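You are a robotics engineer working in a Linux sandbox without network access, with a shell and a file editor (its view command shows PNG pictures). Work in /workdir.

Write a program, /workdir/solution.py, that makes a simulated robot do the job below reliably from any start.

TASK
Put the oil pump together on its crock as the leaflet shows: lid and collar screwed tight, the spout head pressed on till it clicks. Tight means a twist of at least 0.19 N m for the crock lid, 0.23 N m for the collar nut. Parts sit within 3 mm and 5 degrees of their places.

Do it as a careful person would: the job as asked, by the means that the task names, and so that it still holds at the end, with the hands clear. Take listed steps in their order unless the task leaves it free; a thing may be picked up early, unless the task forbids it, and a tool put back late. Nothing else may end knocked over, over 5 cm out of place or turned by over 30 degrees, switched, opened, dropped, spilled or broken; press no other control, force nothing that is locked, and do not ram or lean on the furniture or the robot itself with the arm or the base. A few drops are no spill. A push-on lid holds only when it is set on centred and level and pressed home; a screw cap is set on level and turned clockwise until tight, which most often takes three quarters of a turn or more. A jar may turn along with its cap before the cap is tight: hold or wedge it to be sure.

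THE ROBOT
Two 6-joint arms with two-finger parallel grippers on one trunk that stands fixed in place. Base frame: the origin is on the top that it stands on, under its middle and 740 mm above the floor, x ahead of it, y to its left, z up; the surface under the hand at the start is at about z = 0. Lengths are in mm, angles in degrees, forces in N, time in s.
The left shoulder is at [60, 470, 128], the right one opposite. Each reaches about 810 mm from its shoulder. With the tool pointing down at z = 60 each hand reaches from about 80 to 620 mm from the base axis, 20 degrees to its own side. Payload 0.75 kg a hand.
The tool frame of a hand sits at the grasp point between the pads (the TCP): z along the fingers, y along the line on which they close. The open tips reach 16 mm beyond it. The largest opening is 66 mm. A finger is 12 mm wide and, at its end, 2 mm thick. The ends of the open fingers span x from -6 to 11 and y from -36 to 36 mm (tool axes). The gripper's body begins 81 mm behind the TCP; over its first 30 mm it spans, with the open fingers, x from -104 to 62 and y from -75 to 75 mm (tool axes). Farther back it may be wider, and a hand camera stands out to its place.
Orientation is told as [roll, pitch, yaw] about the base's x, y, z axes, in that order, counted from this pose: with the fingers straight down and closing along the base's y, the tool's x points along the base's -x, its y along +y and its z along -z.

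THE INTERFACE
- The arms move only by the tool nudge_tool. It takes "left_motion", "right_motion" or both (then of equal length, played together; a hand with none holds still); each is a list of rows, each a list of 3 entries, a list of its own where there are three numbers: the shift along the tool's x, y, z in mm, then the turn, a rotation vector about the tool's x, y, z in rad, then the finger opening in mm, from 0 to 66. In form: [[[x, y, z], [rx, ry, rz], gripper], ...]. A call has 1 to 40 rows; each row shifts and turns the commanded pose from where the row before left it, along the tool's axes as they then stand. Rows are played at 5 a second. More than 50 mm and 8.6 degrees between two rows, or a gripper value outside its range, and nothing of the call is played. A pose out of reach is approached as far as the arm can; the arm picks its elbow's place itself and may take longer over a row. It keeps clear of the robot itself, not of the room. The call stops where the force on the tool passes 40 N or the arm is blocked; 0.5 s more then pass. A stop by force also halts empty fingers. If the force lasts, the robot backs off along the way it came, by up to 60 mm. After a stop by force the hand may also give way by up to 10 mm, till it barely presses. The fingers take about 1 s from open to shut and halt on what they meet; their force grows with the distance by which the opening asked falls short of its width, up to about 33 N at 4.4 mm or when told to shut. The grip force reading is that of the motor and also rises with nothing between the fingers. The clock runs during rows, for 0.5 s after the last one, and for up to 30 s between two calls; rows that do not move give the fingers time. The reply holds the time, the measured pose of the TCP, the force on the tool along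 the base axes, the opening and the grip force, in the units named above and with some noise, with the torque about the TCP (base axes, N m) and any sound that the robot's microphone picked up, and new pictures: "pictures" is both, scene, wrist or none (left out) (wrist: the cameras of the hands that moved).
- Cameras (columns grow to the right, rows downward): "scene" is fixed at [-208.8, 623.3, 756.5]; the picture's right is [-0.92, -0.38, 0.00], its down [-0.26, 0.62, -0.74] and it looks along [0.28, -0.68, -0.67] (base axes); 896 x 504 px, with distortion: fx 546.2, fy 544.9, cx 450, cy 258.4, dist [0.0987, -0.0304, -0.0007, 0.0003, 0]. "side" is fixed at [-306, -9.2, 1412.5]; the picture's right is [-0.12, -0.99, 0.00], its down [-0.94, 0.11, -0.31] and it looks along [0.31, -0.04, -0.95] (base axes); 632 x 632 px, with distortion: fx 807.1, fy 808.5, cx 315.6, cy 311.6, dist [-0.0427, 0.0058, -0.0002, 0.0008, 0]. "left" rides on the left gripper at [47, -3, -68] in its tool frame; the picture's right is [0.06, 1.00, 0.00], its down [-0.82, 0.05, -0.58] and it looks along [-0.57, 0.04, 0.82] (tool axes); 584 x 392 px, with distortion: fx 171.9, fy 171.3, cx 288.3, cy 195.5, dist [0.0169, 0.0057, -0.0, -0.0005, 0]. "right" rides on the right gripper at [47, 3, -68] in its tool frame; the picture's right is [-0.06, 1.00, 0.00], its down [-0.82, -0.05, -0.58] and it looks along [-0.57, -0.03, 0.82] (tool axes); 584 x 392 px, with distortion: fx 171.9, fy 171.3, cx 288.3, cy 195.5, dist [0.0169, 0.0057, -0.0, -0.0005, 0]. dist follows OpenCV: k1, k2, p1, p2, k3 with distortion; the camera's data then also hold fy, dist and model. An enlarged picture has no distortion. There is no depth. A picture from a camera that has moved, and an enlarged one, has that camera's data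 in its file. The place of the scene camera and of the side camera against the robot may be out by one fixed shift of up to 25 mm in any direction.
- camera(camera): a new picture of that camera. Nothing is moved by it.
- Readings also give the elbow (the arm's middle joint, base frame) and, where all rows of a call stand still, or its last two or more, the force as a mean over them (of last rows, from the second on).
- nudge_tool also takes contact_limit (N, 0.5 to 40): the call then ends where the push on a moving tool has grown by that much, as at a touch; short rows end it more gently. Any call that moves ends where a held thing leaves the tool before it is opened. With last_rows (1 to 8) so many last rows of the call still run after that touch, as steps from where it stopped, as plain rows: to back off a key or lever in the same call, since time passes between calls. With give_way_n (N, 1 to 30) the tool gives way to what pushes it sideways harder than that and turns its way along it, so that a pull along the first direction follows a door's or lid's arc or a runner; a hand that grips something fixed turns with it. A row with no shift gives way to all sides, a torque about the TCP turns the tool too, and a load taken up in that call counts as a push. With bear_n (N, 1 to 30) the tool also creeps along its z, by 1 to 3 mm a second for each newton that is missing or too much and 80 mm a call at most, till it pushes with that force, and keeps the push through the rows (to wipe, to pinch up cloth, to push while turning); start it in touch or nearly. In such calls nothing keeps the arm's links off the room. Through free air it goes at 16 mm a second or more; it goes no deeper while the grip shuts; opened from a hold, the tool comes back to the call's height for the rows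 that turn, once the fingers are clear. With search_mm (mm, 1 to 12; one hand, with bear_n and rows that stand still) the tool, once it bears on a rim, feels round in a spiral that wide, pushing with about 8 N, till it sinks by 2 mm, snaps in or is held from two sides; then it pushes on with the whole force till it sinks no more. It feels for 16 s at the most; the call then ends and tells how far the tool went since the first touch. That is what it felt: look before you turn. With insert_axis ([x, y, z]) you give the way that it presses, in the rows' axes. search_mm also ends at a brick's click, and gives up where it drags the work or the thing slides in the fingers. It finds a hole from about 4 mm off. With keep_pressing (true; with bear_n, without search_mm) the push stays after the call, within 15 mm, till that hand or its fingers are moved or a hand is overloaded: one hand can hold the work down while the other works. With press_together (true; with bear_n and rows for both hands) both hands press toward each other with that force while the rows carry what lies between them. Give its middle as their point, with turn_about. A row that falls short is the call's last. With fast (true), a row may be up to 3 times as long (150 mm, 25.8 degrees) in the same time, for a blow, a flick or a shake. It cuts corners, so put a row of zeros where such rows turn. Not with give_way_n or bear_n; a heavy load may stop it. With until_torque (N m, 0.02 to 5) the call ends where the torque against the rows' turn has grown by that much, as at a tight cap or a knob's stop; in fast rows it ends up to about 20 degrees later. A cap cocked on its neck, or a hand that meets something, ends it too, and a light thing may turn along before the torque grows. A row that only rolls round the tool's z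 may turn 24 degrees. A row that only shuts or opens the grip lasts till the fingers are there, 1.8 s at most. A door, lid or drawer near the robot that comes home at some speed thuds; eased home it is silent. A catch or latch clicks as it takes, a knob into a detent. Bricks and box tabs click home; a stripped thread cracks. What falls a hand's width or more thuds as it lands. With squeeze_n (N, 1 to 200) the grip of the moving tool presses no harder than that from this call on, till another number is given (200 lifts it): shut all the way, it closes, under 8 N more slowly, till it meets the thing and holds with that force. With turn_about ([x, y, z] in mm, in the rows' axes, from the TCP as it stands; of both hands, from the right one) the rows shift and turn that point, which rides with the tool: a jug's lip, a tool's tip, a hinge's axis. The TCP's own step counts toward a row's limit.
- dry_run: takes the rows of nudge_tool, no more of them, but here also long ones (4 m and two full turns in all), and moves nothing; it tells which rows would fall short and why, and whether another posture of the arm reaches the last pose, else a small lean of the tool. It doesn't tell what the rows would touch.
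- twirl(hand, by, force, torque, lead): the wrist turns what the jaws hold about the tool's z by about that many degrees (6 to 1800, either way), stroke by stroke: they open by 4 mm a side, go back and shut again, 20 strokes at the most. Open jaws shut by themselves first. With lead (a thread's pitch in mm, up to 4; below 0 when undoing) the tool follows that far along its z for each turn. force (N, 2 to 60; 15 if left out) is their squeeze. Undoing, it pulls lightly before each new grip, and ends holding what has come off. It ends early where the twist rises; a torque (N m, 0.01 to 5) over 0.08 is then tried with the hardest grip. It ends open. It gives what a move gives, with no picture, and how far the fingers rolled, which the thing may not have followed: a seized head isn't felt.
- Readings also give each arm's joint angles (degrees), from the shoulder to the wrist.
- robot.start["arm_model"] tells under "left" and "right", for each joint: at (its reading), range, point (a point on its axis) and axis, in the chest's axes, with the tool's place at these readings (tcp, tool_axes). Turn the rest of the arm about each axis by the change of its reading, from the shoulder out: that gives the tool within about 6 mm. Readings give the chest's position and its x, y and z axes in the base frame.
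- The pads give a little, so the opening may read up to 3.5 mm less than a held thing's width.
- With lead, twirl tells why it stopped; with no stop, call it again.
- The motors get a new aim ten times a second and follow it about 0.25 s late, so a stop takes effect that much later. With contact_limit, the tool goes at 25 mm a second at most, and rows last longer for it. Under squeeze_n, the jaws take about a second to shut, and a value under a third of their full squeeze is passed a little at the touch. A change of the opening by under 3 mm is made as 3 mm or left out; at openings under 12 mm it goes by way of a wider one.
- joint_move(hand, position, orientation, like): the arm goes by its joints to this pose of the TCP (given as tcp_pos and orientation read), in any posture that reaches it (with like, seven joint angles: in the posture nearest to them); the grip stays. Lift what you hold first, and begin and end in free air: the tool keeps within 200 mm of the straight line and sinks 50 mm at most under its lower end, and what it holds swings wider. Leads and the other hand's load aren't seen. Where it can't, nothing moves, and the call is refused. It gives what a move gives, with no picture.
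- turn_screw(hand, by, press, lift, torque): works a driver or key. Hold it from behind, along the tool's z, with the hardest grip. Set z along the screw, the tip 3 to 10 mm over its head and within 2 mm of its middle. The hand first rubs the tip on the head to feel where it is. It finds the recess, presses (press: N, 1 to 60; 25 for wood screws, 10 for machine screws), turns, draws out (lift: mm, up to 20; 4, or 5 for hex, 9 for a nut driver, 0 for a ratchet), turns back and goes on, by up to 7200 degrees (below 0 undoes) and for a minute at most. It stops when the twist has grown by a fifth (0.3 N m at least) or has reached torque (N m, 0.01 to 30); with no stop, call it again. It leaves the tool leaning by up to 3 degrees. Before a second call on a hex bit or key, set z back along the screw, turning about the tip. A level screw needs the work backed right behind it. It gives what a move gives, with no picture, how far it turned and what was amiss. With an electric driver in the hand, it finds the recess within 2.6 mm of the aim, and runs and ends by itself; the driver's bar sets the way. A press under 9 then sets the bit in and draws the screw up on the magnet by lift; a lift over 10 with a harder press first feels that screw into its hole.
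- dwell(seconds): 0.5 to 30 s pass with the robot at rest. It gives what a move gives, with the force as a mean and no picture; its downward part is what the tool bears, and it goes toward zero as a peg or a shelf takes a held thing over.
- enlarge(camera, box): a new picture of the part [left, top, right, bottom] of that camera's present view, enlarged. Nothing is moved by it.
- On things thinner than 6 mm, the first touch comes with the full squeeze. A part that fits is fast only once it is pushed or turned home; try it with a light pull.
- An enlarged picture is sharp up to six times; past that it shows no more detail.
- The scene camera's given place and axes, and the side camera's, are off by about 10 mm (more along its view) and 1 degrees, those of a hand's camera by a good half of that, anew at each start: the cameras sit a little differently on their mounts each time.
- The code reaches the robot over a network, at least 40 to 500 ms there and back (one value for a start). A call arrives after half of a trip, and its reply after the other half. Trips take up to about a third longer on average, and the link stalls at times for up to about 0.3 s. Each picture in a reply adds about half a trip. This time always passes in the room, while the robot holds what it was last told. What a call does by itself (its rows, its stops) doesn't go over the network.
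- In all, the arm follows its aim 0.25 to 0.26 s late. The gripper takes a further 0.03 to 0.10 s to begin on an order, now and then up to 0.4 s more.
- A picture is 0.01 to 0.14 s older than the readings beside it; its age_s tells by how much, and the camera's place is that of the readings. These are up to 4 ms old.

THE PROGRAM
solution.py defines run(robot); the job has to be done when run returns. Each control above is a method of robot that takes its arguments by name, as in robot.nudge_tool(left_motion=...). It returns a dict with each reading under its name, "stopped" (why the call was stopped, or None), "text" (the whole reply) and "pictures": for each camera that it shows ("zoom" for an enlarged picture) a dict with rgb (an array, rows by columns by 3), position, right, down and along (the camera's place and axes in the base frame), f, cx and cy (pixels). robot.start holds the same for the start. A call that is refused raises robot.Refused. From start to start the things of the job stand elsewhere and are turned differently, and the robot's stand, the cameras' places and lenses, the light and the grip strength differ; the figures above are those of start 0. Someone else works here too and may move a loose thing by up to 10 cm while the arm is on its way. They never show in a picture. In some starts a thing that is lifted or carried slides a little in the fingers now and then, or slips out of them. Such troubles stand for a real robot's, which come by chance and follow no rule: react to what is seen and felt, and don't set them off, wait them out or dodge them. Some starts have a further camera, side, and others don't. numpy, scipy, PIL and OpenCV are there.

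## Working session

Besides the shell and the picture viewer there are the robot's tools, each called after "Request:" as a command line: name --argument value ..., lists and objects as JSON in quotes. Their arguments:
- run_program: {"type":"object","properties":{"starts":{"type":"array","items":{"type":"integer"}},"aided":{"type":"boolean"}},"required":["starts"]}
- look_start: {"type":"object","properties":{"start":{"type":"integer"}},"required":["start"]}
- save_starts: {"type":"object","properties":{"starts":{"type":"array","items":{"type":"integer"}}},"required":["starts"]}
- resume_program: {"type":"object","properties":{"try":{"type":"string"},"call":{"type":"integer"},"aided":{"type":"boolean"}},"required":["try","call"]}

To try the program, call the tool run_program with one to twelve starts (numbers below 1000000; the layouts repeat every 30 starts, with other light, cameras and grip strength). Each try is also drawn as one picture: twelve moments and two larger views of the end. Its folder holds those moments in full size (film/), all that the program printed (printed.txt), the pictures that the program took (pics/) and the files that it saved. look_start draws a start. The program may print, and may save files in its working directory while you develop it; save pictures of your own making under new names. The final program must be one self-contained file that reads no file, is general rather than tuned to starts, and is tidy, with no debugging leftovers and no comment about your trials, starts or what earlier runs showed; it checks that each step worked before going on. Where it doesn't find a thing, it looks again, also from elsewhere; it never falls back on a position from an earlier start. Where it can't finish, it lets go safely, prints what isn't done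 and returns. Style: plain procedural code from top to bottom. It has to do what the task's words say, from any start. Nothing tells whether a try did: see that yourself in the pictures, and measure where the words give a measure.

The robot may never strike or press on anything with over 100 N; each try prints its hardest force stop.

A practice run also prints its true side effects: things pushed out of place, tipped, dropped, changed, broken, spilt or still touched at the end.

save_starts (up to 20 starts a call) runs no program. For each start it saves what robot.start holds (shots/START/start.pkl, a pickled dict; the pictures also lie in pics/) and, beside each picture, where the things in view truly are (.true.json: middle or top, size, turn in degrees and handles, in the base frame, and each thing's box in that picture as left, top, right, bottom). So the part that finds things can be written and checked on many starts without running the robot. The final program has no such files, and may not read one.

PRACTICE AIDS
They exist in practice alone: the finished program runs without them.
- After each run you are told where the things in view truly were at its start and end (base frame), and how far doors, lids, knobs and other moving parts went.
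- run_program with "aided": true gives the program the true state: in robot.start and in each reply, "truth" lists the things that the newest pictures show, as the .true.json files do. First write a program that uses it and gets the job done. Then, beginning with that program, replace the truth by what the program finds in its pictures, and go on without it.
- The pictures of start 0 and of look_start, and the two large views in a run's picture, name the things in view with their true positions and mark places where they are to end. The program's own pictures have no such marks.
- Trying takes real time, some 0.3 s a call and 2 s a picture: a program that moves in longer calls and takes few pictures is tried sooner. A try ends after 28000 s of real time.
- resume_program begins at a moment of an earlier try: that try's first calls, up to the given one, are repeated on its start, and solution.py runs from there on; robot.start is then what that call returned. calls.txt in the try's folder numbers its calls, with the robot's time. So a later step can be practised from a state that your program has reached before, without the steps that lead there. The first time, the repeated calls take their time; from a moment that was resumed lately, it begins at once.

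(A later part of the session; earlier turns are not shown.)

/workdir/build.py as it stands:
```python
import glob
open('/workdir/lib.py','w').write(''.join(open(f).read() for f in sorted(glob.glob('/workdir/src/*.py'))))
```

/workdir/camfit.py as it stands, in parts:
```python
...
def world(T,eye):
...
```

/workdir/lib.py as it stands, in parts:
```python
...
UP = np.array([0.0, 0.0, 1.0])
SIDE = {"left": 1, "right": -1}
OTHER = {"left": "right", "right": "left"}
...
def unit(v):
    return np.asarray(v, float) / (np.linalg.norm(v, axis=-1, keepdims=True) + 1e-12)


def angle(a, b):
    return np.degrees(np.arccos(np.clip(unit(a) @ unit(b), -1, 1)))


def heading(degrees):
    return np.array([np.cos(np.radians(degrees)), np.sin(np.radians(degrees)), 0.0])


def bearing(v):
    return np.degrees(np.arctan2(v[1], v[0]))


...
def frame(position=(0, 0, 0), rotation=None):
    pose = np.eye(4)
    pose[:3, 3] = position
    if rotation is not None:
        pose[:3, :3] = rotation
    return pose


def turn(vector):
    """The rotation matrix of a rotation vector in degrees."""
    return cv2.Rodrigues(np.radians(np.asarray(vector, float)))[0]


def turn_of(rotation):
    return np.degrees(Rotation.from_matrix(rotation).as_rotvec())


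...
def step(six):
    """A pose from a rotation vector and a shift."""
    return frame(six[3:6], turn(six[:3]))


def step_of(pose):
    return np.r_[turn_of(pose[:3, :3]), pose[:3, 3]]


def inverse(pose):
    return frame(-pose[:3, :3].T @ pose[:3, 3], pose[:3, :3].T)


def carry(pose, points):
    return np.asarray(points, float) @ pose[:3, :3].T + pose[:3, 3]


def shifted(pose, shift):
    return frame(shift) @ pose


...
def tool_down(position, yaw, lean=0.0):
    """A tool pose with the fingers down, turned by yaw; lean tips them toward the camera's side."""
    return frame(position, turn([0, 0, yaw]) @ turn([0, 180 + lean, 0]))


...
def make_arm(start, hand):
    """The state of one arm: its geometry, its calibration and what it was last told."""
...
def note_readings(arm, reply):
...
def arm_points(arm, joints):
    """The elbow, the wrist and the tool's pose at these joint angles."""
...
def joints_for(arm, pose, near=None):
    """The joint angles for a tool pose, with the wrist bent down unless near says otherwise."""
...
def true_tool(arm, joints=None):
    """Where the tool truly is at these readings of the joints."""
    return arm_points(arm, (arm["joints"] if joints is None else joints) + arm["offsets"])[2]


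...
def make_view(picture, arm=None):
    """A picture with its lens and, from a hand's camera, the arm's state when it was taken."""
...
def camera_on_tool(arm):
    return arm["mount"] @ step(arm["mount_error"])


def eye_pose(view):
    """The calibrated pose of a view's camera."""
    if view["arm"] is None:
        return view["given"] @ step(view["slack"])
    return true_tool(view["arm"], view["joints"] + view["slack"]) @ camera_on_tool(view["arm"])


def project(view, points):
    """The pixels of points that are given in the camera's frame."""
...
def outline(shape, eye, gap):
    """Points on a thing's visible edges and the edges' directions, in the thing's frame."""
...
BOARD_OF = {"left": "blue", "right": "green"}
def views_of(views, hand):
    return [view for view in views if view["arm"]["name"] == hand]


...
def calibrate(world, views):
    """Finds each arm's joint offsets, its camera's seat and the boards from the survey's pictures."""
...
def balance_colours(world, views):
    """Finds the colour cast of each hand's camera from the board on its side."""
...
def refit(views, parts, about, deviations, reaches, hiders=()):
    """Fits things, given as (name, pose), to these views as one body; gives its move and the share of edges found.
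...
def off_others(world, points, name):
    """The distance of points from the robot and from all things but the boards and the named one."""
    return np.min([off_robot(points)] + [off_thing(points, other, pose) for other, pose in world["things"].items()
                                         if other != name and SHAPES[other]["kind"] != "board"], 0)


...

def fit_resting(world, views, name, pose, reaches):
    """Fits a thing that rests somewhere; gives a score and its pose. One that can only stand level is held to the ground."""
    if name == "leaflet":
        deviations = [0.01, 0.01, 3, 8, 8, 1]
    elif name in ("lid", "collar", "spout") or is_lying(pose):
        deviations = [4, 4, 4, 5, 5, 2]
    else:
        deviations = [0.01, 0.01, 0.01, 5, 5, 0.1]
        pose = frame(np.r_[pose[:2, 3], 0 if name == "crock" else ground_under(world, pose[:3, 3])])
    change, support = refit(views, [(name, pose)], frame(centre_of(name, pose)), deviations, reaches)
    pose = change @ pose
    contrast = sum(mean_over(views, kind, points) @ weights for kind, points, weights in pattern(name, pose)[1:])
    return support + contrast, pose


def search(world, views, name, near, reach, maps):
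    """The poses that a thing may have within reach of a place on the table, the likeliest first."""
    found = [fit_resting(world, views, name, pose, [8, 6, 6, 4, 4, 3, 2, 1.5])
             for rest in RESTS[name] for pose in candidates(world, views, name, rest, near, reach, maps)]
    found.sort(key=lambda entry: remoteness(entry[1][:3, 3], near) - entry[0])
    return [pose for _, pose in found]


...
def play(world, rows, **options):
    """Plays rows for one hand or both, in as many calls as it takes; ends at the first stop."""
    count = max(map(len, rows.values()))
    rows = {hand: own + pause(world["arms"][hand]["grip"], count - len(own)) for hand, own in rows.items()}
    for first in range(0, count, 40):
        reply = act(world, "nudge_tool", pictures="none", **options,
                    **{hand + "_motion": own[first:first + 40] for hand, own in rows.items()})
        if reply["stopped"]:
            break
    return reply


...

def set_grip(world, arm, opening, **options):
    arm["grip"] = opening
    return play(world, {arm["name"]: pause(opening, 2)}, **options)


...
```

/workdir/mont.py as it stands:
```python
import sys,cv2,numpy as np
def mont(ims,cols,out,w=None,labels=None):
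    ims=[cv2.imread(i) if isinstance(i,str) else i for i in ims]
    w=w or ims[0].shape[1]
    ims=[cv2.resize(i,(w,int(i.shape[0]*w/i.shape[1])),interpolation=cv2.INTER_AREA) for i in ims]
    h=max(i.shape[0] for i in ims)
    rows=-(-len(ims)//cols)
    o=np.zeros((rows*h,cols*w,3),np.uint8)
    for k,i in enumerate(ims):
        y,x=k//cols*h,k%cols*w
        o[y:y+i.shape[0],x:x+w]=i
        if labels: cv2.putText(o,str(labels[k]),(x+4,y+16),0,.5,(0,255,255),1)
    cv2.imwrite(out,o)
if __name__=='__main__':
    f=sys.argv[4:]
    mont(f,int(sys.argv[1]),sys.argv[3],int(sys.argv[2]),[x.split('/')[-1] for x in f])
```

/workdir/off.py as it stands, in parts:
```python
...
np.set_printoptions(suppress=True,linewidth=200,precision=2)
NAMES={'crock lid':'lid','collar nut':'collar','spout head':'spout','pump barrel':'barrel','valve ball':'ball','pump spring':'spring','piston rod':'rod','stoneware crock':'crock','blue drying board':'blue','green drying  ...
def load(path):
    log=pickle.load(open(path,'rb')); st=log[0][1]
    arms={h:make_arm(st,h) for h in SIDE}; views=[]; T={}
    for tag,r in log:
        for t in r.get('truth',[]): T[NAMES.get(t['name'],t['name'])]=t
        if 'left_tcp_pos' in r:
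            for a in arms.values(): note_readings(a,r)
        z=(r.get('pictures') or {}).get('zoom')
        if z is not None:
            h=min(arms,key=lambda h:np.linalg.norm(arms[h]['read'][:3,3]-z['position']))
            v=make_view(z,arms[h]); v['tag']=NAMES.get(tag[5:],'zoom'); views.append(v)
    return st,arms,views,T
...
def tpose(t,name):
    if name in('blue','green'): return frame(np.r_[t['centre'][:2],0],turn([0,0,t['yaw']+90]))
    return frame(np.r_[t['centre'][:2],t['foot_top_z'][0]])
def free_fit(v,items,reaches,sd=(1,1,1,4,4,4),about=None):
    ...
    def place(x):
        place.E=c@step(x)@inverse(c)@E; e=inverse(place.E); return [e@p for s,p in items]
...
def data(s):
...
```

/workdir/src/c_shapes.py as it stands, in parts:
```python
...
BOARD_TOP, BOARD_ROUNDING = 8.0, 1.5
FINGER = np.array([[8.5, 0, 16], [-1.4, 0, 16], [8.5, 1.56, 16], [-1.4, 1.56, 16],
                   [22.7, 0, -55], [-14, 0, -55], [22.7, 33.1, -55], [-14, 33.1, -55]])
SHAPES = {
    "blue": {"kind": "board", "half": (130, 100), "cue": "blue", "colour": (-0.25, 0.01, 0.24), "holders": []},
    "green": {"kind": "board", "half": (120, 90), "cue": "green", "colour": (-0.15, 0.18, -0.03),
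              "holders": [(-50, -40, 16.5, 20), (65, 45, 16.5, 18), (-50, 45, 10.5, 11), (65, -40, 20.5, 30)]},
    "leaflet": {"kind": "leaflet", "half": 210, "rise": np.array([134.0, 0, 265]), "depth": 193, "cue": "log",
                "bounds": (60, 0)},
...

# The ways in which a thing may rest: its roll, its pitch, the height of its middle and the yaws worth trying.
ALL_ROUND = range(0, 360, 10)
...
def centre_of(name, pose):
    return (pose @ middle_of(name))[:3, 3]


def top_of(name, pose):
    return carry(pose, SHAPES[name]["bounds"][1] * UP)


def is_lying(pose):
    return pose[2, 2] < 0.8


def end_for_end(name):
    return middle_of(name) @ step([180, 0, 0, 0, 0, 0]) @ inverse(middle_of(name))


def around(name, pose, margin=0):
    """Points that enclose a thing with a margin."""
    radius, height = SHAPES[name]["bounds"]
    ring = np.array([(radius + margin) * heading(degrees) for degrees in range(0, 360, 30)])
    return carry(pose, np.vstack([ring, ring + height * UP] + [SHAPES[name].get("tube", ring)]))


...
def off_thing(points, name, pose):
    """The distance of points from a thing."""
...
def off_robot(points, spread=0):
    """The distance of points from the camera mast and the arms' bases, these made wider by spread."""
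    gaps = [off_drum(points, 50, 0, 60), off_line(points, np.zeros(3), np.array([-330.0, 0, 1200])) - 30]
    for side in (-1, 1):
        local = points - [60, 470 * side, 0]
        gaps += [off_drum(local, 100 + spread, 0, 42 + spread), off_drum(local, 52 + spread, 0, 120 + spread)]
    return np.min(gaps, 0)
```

```bash
cd /workdir; cat > src/e_move.py <<'EOF'


# ---------------------------------------------------------------- moving the arms

FRICTION = np.array([0.08, 0.45, 0.14, 0.05, 0.06, 0.08])
RELUCTANCE = np.array([0.5, 1.0, 0.5, 0.5, 0.5, 0.1])
TOOL = np.eye(4)


class Mishap(Exception):
    """A step that did not work."""


def reading_for(arm, pose):
    """The joint readings at which the tool truly has this pose."""
    return joints_for(arm, pose) - arm["offsets"]


def row(change, grip):
    return [change[:3, 3].tolist(), np.radians(turn_of(change[:3, :3])).tolist(), float(grip)]


def pause(arm, count):
    return [row(TOOL, arm["grip"])] * count


def rows_through(arm, goals, pace=35, swing=8):
    """Rows along straight lines through these true poses, turning the way that the joints allow."""
    rows, joints, here = [], arm["joints"], arm["read"]
    for goal in goals:
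        final = reading_for(arm, goal)
        begin, end = here[:3, 3], arm_points(arm, final)[2][:3, 3]
        turns = [arm_points(arm, joints + share * (final - joints))[2][:3, :3] for share in np.linspace(0, 1, 17)]
        sweep = 16 * max(np.linalg.norm(turn_of(a.T @ b)) for a, b in zip(turns, turns[1:]))
        count = int(max(np.linalg.norm(end - begin) / pace, sweep / swing)) + 1
        for share in np.arange(1, count + 1) / count:
            pose = frame(begin + share * (end - begin), arm_points(arm, joints + share * (final - joints))[2][:3, :3])
            rows.append(row(inverse(here) @ pose, arm["grip"]))
            here = pose
        arm["lag"] = np.clip(arm["lag"] + final - joints, -FRICTION, FRICTION)
        joints = final
    return rows


def play(world, rows, **options):
    """Plays rows for one hand or both, in as many calls as it takes; ends at the first stop."""
    count = max(map(len, rows.values()))
    rows = {hand: own + pause(world["arms"][hand], count - len(own)) for hand, own in rows.items()}
    for first in range(0, count, 40):
        reply = world["robot"].nudge_tool(pictures="none", **options,
                                          **{hand + "_motion": own[first:first + 40] for hand, own in rows.items()})
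        for arm in world["arms"].values():
            note_readings(arm, reply)
            if arm["load"] and arm["width"] < arm["load"]["width"] / 2:
                name, arm["load"] = arm["load"]["name"], None
                raise Mishap(f"the {name} slipped out of the fingers")
        if reply["stopped"]:
            break
    return reply


def move(world, arm, *goals, pace=35):
    """Takes the tool through these poses; it comes to rest some millimetres off the last."""
    reply = play(world, {arm["name"]: rows_through(arm, goals, pace) + pause(arm, 1)})
    if reply["stopped"] or np.linalg.norm(miss(arm, goals[-1], TOOL)[3:]) > 30:
        raise Mishap(f"the {arm['name']} hand did not get where it was sent ({reply['stopped']})")


def jog(world, arm, change):
    """Turns the joints by a little; each joint's aim is first taken through its band of friction."""
    change = change / max(1, np.abs(change).sum() / 6, np.abs(change[:3]).sum() / 2.5)
    lag = np.where(np.abs(change) > 0.04, np.sign(change) * FRICTION, 0.7 * arm["lag"])
    aim, before = change + lag - arm["lag"], arm["joints"]
    reply = play(world, {arm["name"]: [row(inverse(arm["read"]) @ arm_points(arm, before + aim)[2], arm["grip"])]
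                         + pause(arm, 1)})
    moved = arm["joints"] - before
    arm["lag"] = np.where(np.abs(moved) > 0.15, np.sign(moved) * FRICTION, np.clip(lag + change - moved, -FRICTION, FRICTION))
    return reply


def miss(arm, goal, held, joints=None):
    """How far a frame that rides with the tool is from its goal: a turn and a shift, in the goal's axes."""
    return step_of(inverse(goal) @ true_tool(arm, joints) @ held)


def correction(arm, goal, held, along):
    """The small change of the joints that best takes a frame on the tool to its goal."""
    error, slack = miss(arm, goal, held), np.array([0.5, 0.5, 1.0, 0.15, 0.15, along / 2])
    slopes = np.array([miss(arm, goal, held, arm["joints"] + 0.01 * axis) - error for axis in np.eye(6)]).T * 100
    scaled = np.vstack([slopes / slack[:, None], np.diag(RELUCTANCE)])
    return -np.linalg.lstsq(scaled, np.r_[error / slack, np.zeros(6)], rcond=None)[0]


def settle(world, arm, goal, held, across, along):
    """Creeps up on a goal until it is met within about so many mm across and along the goal's z."""
    for count in range(12):
        error = miss(arm, goal, held)
        if max(np.hypot(*error[3:5]) / across, abs(error[5]) / along, np.abs(error[:3]).max() / 1.5) < 1 + count / 10:
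            return
        if jog(world, arm, correction(arm, goal, held, along))["stopped"]:
            break
    if np.linalg.norm(miss(arm, goal, held)[3:]) > 2 + 2 * along:
        raise Mishap(f"the {arm['name']} hand does not come to rest where it should")


def glide(world, arm, begin, end, held, stride):
    """Creeps along the line between two poses; where something is in the way, it eases off and gives False."""
    way = end[:3, 3] - begin[:3, 3]
    count = max(1, int(np.ceil(np.linalg.norm(way) / stride)))
    for left in np.arange(count)[::-1] / count:
        goal = shifted(end, -left * way)
        stopped = jog(world, arm, correction(arm, goal, held, 0.8))["stopped"]
        behind = (goal - true_tool(arm) @ held)[:3, 3] @ unit(way)
        if stopped or (way[2] < 0 and behind > stride + 1):
            jog(world, arm, -correction(arm, goal, held, 0.8))
            return False
    return True


def rise(world, arm, height):
    """Lifts the tool straight up, with next to no drift."""
    glide(world, arm, true_tool(arm), shifted(true_tool(arm), height * UP), TOOL, 6)


def set_grip(world, arm, opening, squeeze=200):
    arm["grip"] = opening
    play(world, {arm["name"]: pause(arm, 3)}, squeeze_n=squeeze)


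def ceiling(arm, tool):
    """The greatest height at which the arm reaches a tool pose that is moved straight up or down."""
    wrist = tool[:3, 3] - arm["links"][2] * tool[:3, 2] - arm["shoulder"]
    return tool[2, 3] - wrist[2] + np.sqrt(max((arm["links"][:2].sum() - 10) ** 2 - wrist[:2] @ wrist[:2], 0))


def travel(world, arm, goal):
    """Takes the hand and its load up, across above everything, and down to a pose."""
    tallest = max(around(name, pose)[:, 2].max() for name, pose in world["things"].items() if "drums" in SHAPES[name])
    hanging = np.linalg.norm(around(arm["load"]["name"], arm["load"]["held"]), axis=1).max() if arm["load"] else 20
    height = max(210, tallest + hanging + 30)
    corners = [shifted(pose, max(min(height, ceiling(arm, pose)) - pose[2, 3], 0) * UP) for pose in (true_tool(arm), goal)]
    move(world, arm, *corners, goal, pace=25 if arm["load"] else 35)


def mirrored(arm, position, angles):
    """A pose that is given for the left hand, for either hand."""
    side = arm["side"]
    rotation = Rotation.from_euler("xyz", np.multiply(angles, [side, 1, side]), degrees=True).as_matrix()
    return frame(np.multiply(position, [1, side, 1]), rotation @ turn([0, 180, 0]))


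def park(world, arm):
    """Takes a hand out of the other's way."""
    rest = mirrored(arm, (220, 320, 270), (0, 0, -45))
    if np.linalg.norm(miss(arm, rest, TOOL)[3:]) > 30:
        travel(world, arm, rest)


def outward(arm, point):
    """The yaw of the tool at this place when the wrist is not rolled."""
    return bearing(point - arm["shoulder"])
EOF
cat > src/f_look.py <<'EOF'


# ---------------------------------------------------------------- looking

SURVEY = [((260, 180, 300), (0, 0, -45)), ((190, 260, 290), (0, 0, 0)), ((250, 370, 300), (0, 0, -60)),
          ((170, 330, 270), (0, 0, -90)), ((120, 220, 260), (0, 0, -150)), ((40, 230, 300), (0, 0, -100)),
          ((60, 190, 310), (0, 0, -20)), ((160, 220, 250), (25, 0, -45)), ((170, 170, 250), (0, -20, 0)),
          ((170, 200, 250), (0, 0, -90)), ((170, 200, 250), (0, 20, -60))]
WIDE = (120, 0, 464, 230)
SURE = 0.62


def look(world, arm, box):
    reply = world["robot"].enlarge(camera=arm["name"], box=[int(round(edge)) for edge in box])
    return make_view(reply["pictures"]["zoom"], arm)


def look_at(world, arm, points):
    """An enlarged picture from a hand's camera that holds these points of the room."""
    lens = arm["lens"]
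    pixels = project(lens, carry(inverse(true_tool(arm) @ camera_on_tool(arm)), points))
    low, high = np.clip([pixels.min(0), pixels.max(0)], 0, lens["size"])
    size = lens["size"] * np.clip(((high - low) / lens["size"]).max(), 1 / 6, 1)
    corner = np.clip((low + high - size) / 2, 0, lens["size"] - size)
    return look(world, arm, np.r_[corner, corner + size])


def survey(world):
    """Takes both hands over their sides of the table; returns the pictures."""
    arms, views = world["arms"].values(), []
    for arm in arms:
        arm["grip"] = 66
    play(world, {arm["name"]: rows_through(arm, [mirrored(arm, (260, 200, 290), (0, 0, 0))]) for arm in arms})
    for position, angles in SURVEY:
        play(world, {arm["name"]: rows_through(arm, [mirrored(arm, position, angles)]) + pause(arm, 2) for arm in arms})
        views += [look(world, arm, WIDE) for arm in arms]
    return views


def go_over(world, arm, point, height, roll=0, short=0):
    """Takes the open hand over a point, as near to that height as it reaches and short of it by so much."""
    park(world, world["arms"][OTHER[arm["name"]]])
    out = heading(outward(arm, point))
    distance = np.clip((point - arm["shoulder"]) @ out - short, 190, 525)
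    tool = tool_down(arm["shoulder"] * [1, 1, 0] + distance * out + height * UP, bearing(out) + roll)
    arm["grip"] = 66
    travel(world, arm, shifted(tool, min(ceiling(arm, tool) - height, 0) * UP))


def look_around(world, arm, point):
    """Wide pictures of a place on the table from three sides."""
    views = []
    for roll, short in ((0, 90), (70, 50), (-70, 50)):
        go_over(world, arm, point, 290, roll, short)
        views.append(look(world, arm, WIDE))
    return views


def confirm(world, arm, name, pose):
    """Looks closely at where a thing is thought to be; notes its pose if it is there."""
    view = look_at(world, arm, around(name, pose, 15))
    poses = [pose] + ([pose @ end_for_end(name)] if name in ("barrel", "rod") and is_lying(pose) else [])
    score, pose = max((fit_resting(world, [view], name, pose, [8, 6, 4, 3, 2, 1, 0.7]) for pose in poses),
                      key=lambda entry: entry[0])
    if score > SURE:
        world["things"][name] = pose
    return score > SURE


def arm_for(world, name, point):
    """The arm that works on a thing at this place."""
    usual = world["arms"]["right" if name in ON_GREEN else "left"]
    return usual if point[1] * usual["side"] > -130 else world["arms"][OTHER[usual["name"]]]


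def guesses(world, name, near):
    """Poses that a thing may have, from ever wider searches."""
    if name in world["things"]:
        yield world["things"].pop(name)
    yield from search(world, look_around(world, arm_for(world, name, near), near), name, near, 180, {})[:3]
    for arm in world["arms"].values():
        park(world, arm)
    views = survey(world)
    for hand in sorted(SIDE, key=lambda hand: -SIDE[hand] * near[1]):
        yield from search(world, views_of(views, hand), name, np.array([200, 260 * SIDE[hand], 0]), 320, {})[:3]


def find(world, name):
    """Finds a loose thing; gives the arm whose hand is now over it."""
    near = world["last seen"][name]
    for pose in guesses(world, name, near):
        arm = arm_for(world, name, pose[:3, 3])
        go_over(world, arm, centre_of(name, pose), 210, short=20 if name == "crock" else 0)
        if confirm(world, arm, name, pose):
            world["last seen"][name] = centre_of(name, world["things"][name])
            return arm
    raise Mishap(f"the {name} is nowhere to be seen")


def explore(world):
    """Calibrates the arms and makes a first map of the table."""
    views = survey(world)
    calibrate(world, views)
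    balance_colours(world, views)
    things = world["things"]
    middle = (things["blue"][:3, 3] + things["green"][:3, 3]) / 2
    things["leaflet"] = search(world, views, "leaflet", middle + [170, 0, 0], 200, {})[0]
    for hand, names in (("left", ON_BLUE), ("right", ON_GREEN)):
        maps = {}
        for name in names:
            things[name] = search(world, views_of(views, hand), name, things[BOARD_OF[hand]][:3, 3], 260, maps)[0]
            world["last seen"][name] = centre_of(name, things[name])
    world["last seen"]["crock"] = middle
    find(world, "crock")
    world["stack"].append("crock")
EOF
cat > src/g_plan.py <<'EOF'


# ---------------------------------------------------------------- planning

# How a part may be pinched: at which height of its axis, how far beyond the TCP, its width there and a price.
PINCHES = {"lid": [(28.5, 8, 54, 0), (28.5, 11, 54, 3)], "collar": [(13, 8, 50.4, 0), (14, 11, 50.4, 3)],
           "barrel": [(116, 5, 40, 0), (94, 6, 31.2, 2), (82, 6, 31.2, 4)], "ball": [(9, 10, 18, 0), (9, 12, 18, 3)],
           "spring": [(44, 8, 23, 0)], "rod": [(82, 8, 12, 0)], "spout": [(24.5, 4, 44, 0), (24.5, 11, 44, 4)]}
BODY = np.array([(x, y, -81) for x in range(-44, 39, 20) for y in range(-75, 76, 25)]
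                + [(x, y, z) for x in np.linspace(-104, 62, 8) for y in (-27, 27) for z in (-88, -169)]
                + [(62, y, -62) for y in (-21, 21)]
                + [50 * heading(degrees) + z * UP for degrees in range(0, 360, 45) for z in (-130, -220)])
HOPELESS = 200


def finger_points(opening):
    """Points on the edges of both fingers, in the tool's frame."""
    edges = np.vstack([FINGER[:4] + share * (FINGER[4:] - FINGER[:4]) for share in (0, 0.1, 0.2, 0.35, 0.5, 0.75, 1)])
    one = np.vstack([edges, (edges[::2] + edges[1::2]) / 2]) + [0, opening / 2, 0]
    return np.vstack([one, one * [1, -1, 1]])


def crowding(things, tools, points, wanted):
    """For each tool pose, a price for these points of the hand having less than the wanted room."""
    points = np.einsum("nij,kj->nki", tools[:, :3, :3], points) + tools[:, None, :3, 3]
    gaps = [points[..., 2], off_robot(points, 12)] + [off_thing(points, name, pose) for name, pose in things.items()]
    lacking = np.maximum(1 - np.min(gaps, 2) / wanted, 0)
    return (10 * lacking ** 2 + HOPELESS * (lacking > 1)).sum(0)


def strain(arm, tool):
    """A price for the arm's posture at this pose of the tool."""
    joints = reading_for(arm, tool)
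    spare = arm["links"][:2].sum() - np.linalg.norm(tool[:3, 3] - arm["links"][2] * tool[:3, 2] - arm["shoulder"])
    if spare < 4 or np.min([joints - arm["limits"][:, 0], arm["limits"][:, 1] - joints]) < 6:
        return HOPELESS
    return (joints[3] / 60) ** 2 + (joints[5] / 150) ** 2 + max(40 - joints[4], 0) ** 2 / 100 + max(25 - spare, 0) ** 2 / 100


def can_reach(world, arm, tool):
    """Asks the robot whether it would come down to this pose, with a little to spare beside its own base."""
    tool = shifted(tool, -4 * heading(outward(arm, tool[:3, 3])))
    rows = rows_through(dict(arm), [shifted(tool, (210 - tool[2, 3]) * UP), backed(tool, 55), tool], 150, 30)
    return arm["name"] + " hand would fall short" not in world["robot"].dry_run(**{arm["name"] + "_motion": rows})


def backed(tool, distance):
    return tool @ frame(-distance * UP)


def beside(name, pose, held):
    """A pose of a held part from which the hand's camera sees past it to where it would be in this pose."""
    camera_side = unit((pose @ inverse(held))[:3, 0] * [1, 1, 0])
    return shifted(pose, 8 * UP - (SHAPES[name]["bounds"][0] + 12) * camera_side)


def plan_upright(world, arm, name, held, position, yaws):
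    """The best of these yaws for holding a part upright at a position; gives a price and the part's pose."""
    poses = [frame(position, turn([0, 0, yaw])) for yaw in yaws]
    tools = np.array(poses) @ inverse(held)
    others = {other: pose for other, pose in world["things"].items() if other != name}
    prices = crowding(others, np.array([shifted(tool, -15 * UP) for tool in tools]), BODY, 20)
    prices += [strain(arm, tool) + strain(arm, beside(name, pose, held) @ inverse(held)) for tool, pose in zip(tools, poses)]
    return prices.min(), poses[prices.argmin()]


def plan_entry(world, arm, name, held):
    """How to hold a part just over the opening that it goes into; gives a price and the part's pose."""
    return plan_upright(world, arm, name, held, mouth_for(world, name) + HOVER * UP,
                        [SPOUT_YAW] if name == "spout" else ALL_ROUND)


def free_spot(world, arm):
    """The roomiest place near the middle of the board on an arm's side."""
    name = BOARD_OF[arm["name"]]
    board = world["things"][name]
    spots = carry(board, [(x, y, BOARD_TOP) for x in range(-60, 61, 15) for y in range(-40, 41, 10)])
    room = [off_others(world, spots + 5 * UP, None)]
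    room += [np.linalg.norm(spots - carry(board, [x, y, 0]), axis=1) + 30 for x, y, _, _ in SHAPES[name]["holders"]]
    return spots[np.min(room, 0).argmax()]


def grasp_options(world, name):
    """The ways to grasp a part, each with a price for how it suits the part and the room around it."""
    things, options = world["things"], []
    pose = things[name]
    ends = [TOOL, end_for_end(name)] if name == "spring" and is_lying(pose) else [TOOL]
    for height, depth, width, price in PINCHES[name]:
        ways = [(end, spin, lean) for end in ends for spin in ALL_ROUND for lean in range(-48, 73, 12)]
        grasps = [tool_down(height * UP, spin, lean) @ frame([-1 if name in TWIST else -3, 0, -depth]) for _, spin, lean in ways]
        tools = np.array([pose @ end @ grasp for (end, _, _), grasp in zip(ways, grasps)])
        tilts = np.degrees(np.arccos(np.clip(-tools[:, 2, 2], -1, 1)))
        leans = np.array([lean for _, _, lean in ways])
        prices = price + (tilts / 30) ** 2 + (leans / np.where(leans > 0, 30, 20)) ** 2 + 10 * tools[:, 2, 1] ** 2
        prices += crowding(things, tools, BODY, 20) + crowding(things, tools @ frame(-55 * UP), BODY, 20)
        prices += crowding({name: pose}, tools, finger_points(width + 2), 3)
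        for gap, extra in ((12, 0), (6, 2)):
            opening = min(width + 2 * gap, 66)
            total = prices + extra + sum(crowding(things, tools @ frame(-back * UP), finger_points(opening), 6)
                                         for back in (0, 25))
            options += [{"price": total[k], "tool": tools[k], "held": inverse(grasps[k]), "end": ways[k][0],
                         "height": height, "width": width, "opening": opening} for k in np.nonzero(total < HOPELESS)[0]]
    return options


def plan_grasp(world, arm, name):
    """The best grasp that the arm can reach; one from which the part can't go straight to its place comes second."""
    options = grasp_options(world, name)
    for option in options:
        option["price"] += strain(arm, option["tool"]) + strain(arm, backed(option["tool"], 55))
        option["price"] += 4 * sum(np.linalg.norm(step_of(inverse(tool) @ option["tool"])) < 25 for tool in world["tried"])
    options = sorted((option for option in options if option["price"] < HOPELESS), key=lambda option: option["price"])[:120]
    for option in options:
        direct = plan_entry(world, arm, name, option["held"])[0]
        detour = plan_upright(world, arm, name, option["held"], free_spot(world, arm) + 15 * UP, ALL_ROUND)[0] + 15
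        option["direct"] = direct < detour
        option["price"] += min(direct, detour)
    for option in sorted(options, key=lambda option: option["price"])[:40]:
        if option["price"] < HOPELESS and can_reach(world, arm, option["tool"]):
            world["tried"].append(option["tool"])
            return option
    raise Mishap(f"there is no room to grasp the {name}")
EOF
python - <<'EOF'
s=open('/workdir/src/c_shapes.py').read()
s=s.replace('''# The ways in which a thing may rest''','''# The parts in the leaflet's order: the height at which each ends up, what it goes into or over, and how far it must
# have gone past the top of that before it is let go.
STEPS = {"lid": (94, "crock", 3.5), "barrel": (28, "lid", 8), "ball": (31, "barrel", -9), "spring": (52, "barrel", 7),
         "rod": (104, "barrel", 7), "collar": (131, "rod", 56), "spout": (185, "rod", 3)}
TWIST = {"lid": 0.19, "collar": 0.23}
SQUEEZE = {"lid": 200, "barrel": 22, "ball": 12, "spring": 20, "rod": 25, "collar": 200, "spout": 200}
ON_BLUE, ON_GREEN = ("spout", "lid", "collar"), ("barrel", "rod", "spring", "ball")
SPOUT_YAW = 180
HOVER = 7

# The ways in which a thing may rest''')
open('/workdir/src/c_shapes.py','w').write(s)
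EOF
cat > src/h_job.py <<'EOF'


# ---------------------------------------------------------------- handling the parts

def load_pose(arm):
    return true_tool(arm) @ arm["load"]["held"]


def take(world, arm, name, plan):
    """Grasps a part as planned and lifts it a little."""
    things, arm["grip"] = world["things"], plan["opening"]
    travel(world, arm, backed(plan["tool"], 55))
    if not confirm(world, arm, name, things[name]):
        raise Mishap(f"the {name} is no longer where it was")
    pose = things[name] @ plan["end"]
    tool = pose @ inverse(plan["held"])
    if np.linalg.norm(step_of(inverse(plan["tool"]) @ tool)) > 12:
        raise Mishap(f"the {name} has moved")
    settle(world, arm, backed(tool, 40), TOOL, 3, 6)
    if not (glide(world, arm, backed(tool, 40), backed(tool, 8), TOOL, 6) and glide(world, arm, backed(tool, 8), tool, TOOL, 3)):
        raise Mishap(f"something is in the way of the fingers at the {name}")
    settle(world, arm, tool, TOOL, 1.0, 1.0)
    set_grip(world, arm, 0, SQUEEZE[name])
    if abs(arm["width"] + 1 - plan["width"]) > 3.5:
        set_grip(world, arm, plan["opening"])
        raise Mishap(f"the fingers did not close on the {name}")
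    held = inverse(true_tool(arm)) @ pose
    held[1, 3] -= carry(held, plan["height"] * UP)[1]
    arm["load"] = {"name": name, "held": held, "width": plan["width"], "opening": plan["opening"], "home": pose}
    del things[name]
    rise(world, arm, 24)


def let_go(world, arm):
    """Opens the fingers and notes where the part was left."""
    load, pose = arm["load"], load_pose(arm)
    world["things"][load["name"]], arm["load"] = pose, None
    set_grip(world, arm, load["opening"])
    return pose


def see_load(arm, view):
    """Finds how the held part sits in the fingers."""
    load, tool = arm["load"], true_tool(arm, view["joints"])
    pose = tool @ load["held"]
    deviations = [0.01] * 3 + [0.5, 0.1, 0.5] if load["name"] == "ball" else [1, 4, 2, 2, 0.5, 2]
    change, support = refit([view], [(load["name"], pose)], tool, deviations, [6, 4, 3, 2, 1, 0.5])
    load["held"] = inverse(tool) @ change @ pose
    return support


def put_down(world, arm, pose):
    """Sets the held part down in this pose and takes the hand away."""
    load = arm["load"]
    travel(world, arm, shifted(pose, 40 * UP) @ inverse(load["held"]))
    see_load(arm, look_at(world, arm, around(load["name"], load_pose(arm), 10)))
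    settle(world, arm, shifted(pose, 30 * UP), load["held"], 2, 4)
    if glide(world, arm, shifted(pose, 30 * UP), shifted(pose, 6 * UP), load["held"], 6):
        glide(world, arm, shifted(pose, 6 * UP), shifted(pose, -4 * UP), load["held"], 2)
    world["last seen"][load["name"]] = let_go(world, arm)[:3, 3]
    rise(world, arm, 30)


def fetch(world, name):
    """Gets a part into a hand in a way that suits its place, by way of the board if need be; gives the arm."""
    for _ in range(3):
        arm = find(world, name)
        plan = plan_grasp(world, arm, name)
        take(world, arm, name, plan)
        if plan["direct"]:
            return arm
        pose = plan_upright(world, arm, name, arm["load"]["held"], free_spot(world, arm) + 15 * UP, ALL_ROUND)[1]
        put_down(world, arm, shifted(pose, -15 * UP))
    raise Mishap(f"the {name} can't be held as its place needs")


# ---------------------------------------------------------------- building the pump

def mouth_for(world, name):
    """The middle of the top of what a part goes into or over."""
    return top_of(STEPS[name][1], world["things"][STEPS[name][1]])


def on_axis(world, height):
    """The point of the crock's axis at this height above its foot."""
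    return world["things"]["crock"][:3, 3] + height * UP


def showing(world, but=None):
    """The things of the stack that can be seen, with their poses."""
    return [(name, world["things"][name]) for name in world["stack"] if name not in ("ball", "spring", but)]


def fit_stack(world, views, reaches, hiders=()):
    """Moves the stack to where these views show it; tells whether they do."""
    change, support = refit(views, showing(world), world["things"]["crock"], [0.01] * 3 + [reaches[0]] * 2 + [2],
                            reaches, hiders)
    if support > 0.3:
        for name in world["stack"]:
            world["things"][name] = change @ world["things"][name]
    return support > 0.3


def see_stack(world, arm):
    """Looks at the stack with an empty hand and notes where it is; gives the picture."""
    top = max(top_of(*thing)[2] for thing in showing(world))
    go_over(world, arm, on_axis(world, 0), max(top + 55, 215), short=20)
    view = look_at(world, arm, np.vstack([around(*thing, 12) for thing in showing(world)]))
    if not fit_stack(world, [view], [12, 10, 8, 6, 4, 2, 1]):
        raise Mishap("the crock is not where it was")
    world["stack seen by"] = arm["name"]
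    return view


def aim(world, arm, name):
    """Brings the held part just over its opening, by looking at both together; gives its pose there."""
    load, things, base = arm["load"], world["things"], STEPS[name][1]
    price, goal = plan_entry(world, arm, name, load["held"])
    if price > HOPELESS:
        raise Mishap(f"the {name} sits badly in the fingers")
    travel(world, arm, shifted(beside(name, goal, load["held"]), 10 * UP) @ inverse(load["held"]))
    for first in (True, False, False, False):
        settle(world, arm, beside(name, goal, load["held"]) if first else goal, load["held"], 3 if first else 1, 3)
        view = look_at(world, arm, np.vstack([around(name, load_pose(arm), 6), around(*showing(world)[-1], 6)[12:]]))
        before = load["held"]
        support = see_load(arm, view)
        hiders = [(name, load_pose(arm))]
        if first and not fit_stack(world, [view], [5, 4, 3, 2, 1], hiders):
            raise Mishap("the crock is not where it was")
        if first or name in ON_GREEN:
            deviations = [1.5, 1.5, 0.01, 0.5, 0.5, 1] if base == "rod" else [0.01] * 3 + [1, 1, 0.5]
            things[base] = refit([view], [(base, things[base])], things[base], deviations, [3, 2, 1, 0.5],
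                                 hiders + showing(world, base))[0] @ things[base]
        goal = frame(mouth_for(world, name) + HOVER * UP, goal[:3, :3])
        if not first and np.linalg.norm((load["held"] - before)[:3, 3]) < 1.5:
            break
    settle(world, arm, goal, load["held"], 0.5, 2)
    return goal


def lowest_pose(world, arm, name, goal):
    """The lowest pose on the crock's axis to which a held part can go with the fingers clear of the stack."""
    fingers = np.vstack([finger_points(arm["load"]["width"]), finger_points(arm["load"]["opening"])])
    for height in range(STEPS[name][0] + 4, 220):
        pose = frame(on_axis(world, height), goal[:3, :3])
        points = carry(pose @ inverse(arm["load"]["held"]), fingers)
        if min(off_thing(points, *thing).min() for thing in showing(world)) > 4:
            break
    return pose


def insert(world, arm, name):
    """Lowers the held part into or over its opening as far as it goes; where it catches, aims anew."""
    for aside in ((0, 0), (0, 0), (1.2, 0), (-1.2, 0), (0, 1.2), (0, -1.2)):
        goal = shifted(aim(world, arm, name), [*aside, 0])
        lowest, held = lowest_pose(world, arm, name, goal), arm["load"]["held"]
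        entered = shifted(goal, max(lowest[2, 3] - goal[2, 3], -HOVER - (28 if name == "collar" else 8)) * UP)
        if glide(world, arm, goal, entered, held, 2.5) and entered[2, 3] > lowest[2, 3] + 1:
            glide(world, arm, entered, lowest, held, 3 if name in TWIST else 5)
        if mouth_for(world, name)[2] - load_pose(arm)[2, 3] > STEPS[name][2]:
            return
        print(f"The {name} caught on its way in; aiming again.")
        rise(world, arm, goal[2, 3] + 8 - load_pose(arm)[2, 3])
    raise Mishap(f"the {name} does not go in")


def regrip(world, arm, name, position):
    """Takes a screw part anew from straight above, with the wrist wound back for a full stroke."""
    height, depth, width, _ = PINCHES[name][0]
    tool = tool_down(position + (height + depth) * UP, outward(arm, position) + 160)
    clear = 6 + angle(true_tool(arm)[:3, 2], -UP)
    set_grip(world, arm, 66)
    rise(world, arm, clear)
    move(world, arm, frame(true_tool(arm)[:3, 3], tool[:3, :3]))
    settle(world, arm, backed(tool, clear), TOOL, 1.5, 3)
    glide(world, arm, backed(tool, clear), tool, TOOL, 3)
    settle(world, arm, tool, TOOL, 0.6, 1.2)
    set_grip(world, arm, 0, SQUEEZE[name])
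    if abs(arm["width"] + 1 - width) > 3.5:
        raise Mishap(f"the fingers did not close on the {name}")


def screw(world, arm, degrees, **options):
    """Rolls the hand clockwise while it presses down; gives the twist against it and whether it was stopped."""
    count = int(np.ceil(degrees / 4))
    rows = [row(step([0, 0, degrees / count, 0, 0, 0]), 0)] * count
    reply = play(world, {arm["name"]: rows + pause(arm, 1)}, **options)
    return -np.array(reply[arm["name"] + "_torque"]) @ true_tool(arm)[:3, 2], reply["stopped"]


def stroke_left(arm):
    return 168 + arm["side"] * arm["joints"][5]


def tighten(world, arm, wanted):
    """Turns on in small steps, bearing down hard enough to keep the crock still; tells whether the twist came."""
    twists = [0.0]
    while len(twists) < 16 and stroke_left(arm) > 3:
        twists.append(screw(world, arm, np.clip((wanted - twists[-1]) / 0.07, 1.5, 4), bear_n=16)[0])
        if twists[-1] >= wanted:
            return True
        if len(twists) > 5 and twists[-1] < twists[-5] + 0.03:
            break
    return False


def screw_on(world, arm, name):
    """Screws the part that has been set on its thread until it is tight."""
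    height, depth, _, _ = PINCHES[name][0]
    position, drags = let_go(world, arm)[:3, 3], [0.06]
    for _ in range(7):
        regrip(world, arm, name, position)
        tight = False
        while not tight and stroke_left(arm) > 20:
            twist, stopped = screw(world, arm, min(stroke_left(arm) - 12, 156), bear_n=5, until_torque=0.1)
            if stopped:
                tight = tighten(world, arm, np.clip(np.median(drags), 0.03, 0.12) + max(TWIST.values()) + 0.07)
            else:
                drags.append(twist)
        position = carry(true_tool(arm), (height + depth) * UP)
        if tight:
            set_grip(world, arm, 66)
            return
    raise Mishap(f"the {name} does not get tight")


def press_on(world, arm):
    raise Mishap("not written")


def is_in_place(world, arm, name):
    """Looks whether a part sits where it should, and if so adds it to the stack."""
    pose = frame(on_axis(world, STEPS[name][0]), turn([0, 0, SPOUT_YAW]))
    world["things"][name] = pose
    world["stack"].append(name)
    view = see_stack(world, arm)
    if name in ("ball", "spring"):
        return True
    pose = world["things"][name]
    change, support = refit([view], [(name, pose)], pose, [2, 2, 2, 1, 1, 4], [4, 3, 2, 1, 0.5], showing(world, name))
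    error = step_of(inverse(pose) @ change @ pose)
    return support > 0.3


def mount(world, name):
    """Does one step of the leaflet."""
    arm = arm_for(world, name, world["last seen"][name])
    if world["stack seen by"] != arm["name"]:
        see_stack(world, arm)
    arm = fetch(world, name)
    insert(world, arm, name)
    if name in TWIST:
        screw_on(world, arm, name)
    elif name == "spout":
        press_on(world, arm)
    else:
        let_go(world, arm)
    rise(world, arm, 30)
    if not is_in_place(world, arm, name):
        raise Mishap(f"the {name} is not in its place")


def new_world(robot):
    return {"robot": robot, "arms": {hand: make_arm(robot.start, hand) for hand in SIDE}, "things": {}, "last seen": {},
            "stack": [], "stack seen by": "left", "tried": []}
EOF
python build.py; python -c "import lib"
cat > dev.py <<'EOF'
import sys,pickle,time,os,traceback
sys.path.insert(0,'/workdir')
import lib
from lib import *
from mont import mont
np.set_printoptions(suppress=True,linewidth=220,precision=1,legacy='1.25')
NAMES={'crock lid':'lid','collar nut':'collar','spout head':'spout','pump barrel':'barrel','valve ball':'ball','pump spring':'spring','piston rod':'rod','stoneware crock':'crock','blue drying board':'blue','green drying board':'green'}
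LOG=open('trace.txt','w') if '/runs/' in os.getcwd() else sys.stdout
N=[0]
def log(*a): print('[%d]'%N[0],*a,file=LOG,flush=True)
def short(r): return ' | '.join(l for l in r['text'].split('\n') if not l.startswith(('left_','right_','chest','clock','truth')))[:400]
class Spy:
    def __init__(s,robot):
        s.robot=robot; s.start=robot.start; s.Refused=robot.Refused; s.T={}; s.eat(robot.start); s.scene=(robot.start.get('pictures') or {}).get('scene'); s.seen=set()
    def eat(s,r):
        for t in r.get('truth',[]) or []: s.T[NAMES.get(t['name'],t['name'])]=t
    def __getattr__(s,n):
        f=getattr(s.robot,n)
        def g(**k):
            r=f(**k); N[0]+=1; s.eat(r); s.last=r
            if n=='nudge_tool':
                t=short(r)
                if r['stopped'] or any(x in t for x in('ound','short','reach','clear')): log('   !!',r['stopped'],t)
            return r
        return g
def keep(world,name):
    spy=world['robot']; pickle.dump(({k:v for k,v in world.items() if k!='robot'},spy.T,spy.scene,N[0]),open(name+'.pkl','wb')); log('KEPT',name)
def again(robot,path):
    w,T,scene,N[0]=pickle.load(open(path,'rb')); spy=Spy(robot); spy.T={**T,**spy.T}; spy.scene=scene; w['robot']=spy
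    if 'left_tcp_pos' in robot.start:
        for a in w['arms'].values(): note_readings(a,robot.start)
    return w
def draw(v,items,gamma=.7):
    im=(255*(np.clip(np.exp(v['log'])-15,0,255)/255)**gamma).astype(np.uint8)[...,::-1].copy()
    for n,pose in items:
        A=inverse(eye_pose(v))@pose; eye=inverse(A)[:3,3]
        P=outline(SHAPES[n],eye,max(.5,7*np.linalg.norm(eye)/v['focal'][0]))[0]; L=carry(A,P)
        for u in project(v,L[L[:,2]>10]):
            if np.abs(u).max()<5000: cv2.circle(im,tuple(np.round(u*16).astype(int)),12,(255,0,255),-1,cv2.LINE_AA,4)
    return im
def peek(w,at,z=4):
    spy=w['robot']; v=make_view(spy.scene); u=project(v,carry(inverse(v['given']),np.array(at,float))); W,H=896/z,504/z
    x,y=np.clip(u[0]-W/2,0,896-W),np.clip(u[1]-H/2,0,504-H)
    r=spy.enlarge(camera='scene',box=[int(x),int(y),int(x+W),int(y+H)]); os.makedirs('s',exist_ok=True); cv2.imwrite('s/%04d.jpg'%N[0],r['pictures']['zoom']['rgb'][...,::-1])
def tr(w,*names):
    for n in names:
        t=w['robot'].T.get(n)
        if t: log('  truth',n,t['centre'],'yaw',t['yaw'],'tilt',t['tilt'],t['foot_top_z'],{k:v for k,v in t.items() if k not in('name','centre','yaw','tilt','foot_top_z','size','box')})
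def hook(name):
    def deco(f):
        old=getattr(lib,name); new=lambda *a,**k:f(old,*a,**k); setattr(lib,name,new); globals()[name]=new
    return deco
def hooks():
    os.makedirs('s',exist_ok=True); os.makedirs('views',exist_ok=True)
    @hook('look')
    def _(old,w,arm,box):
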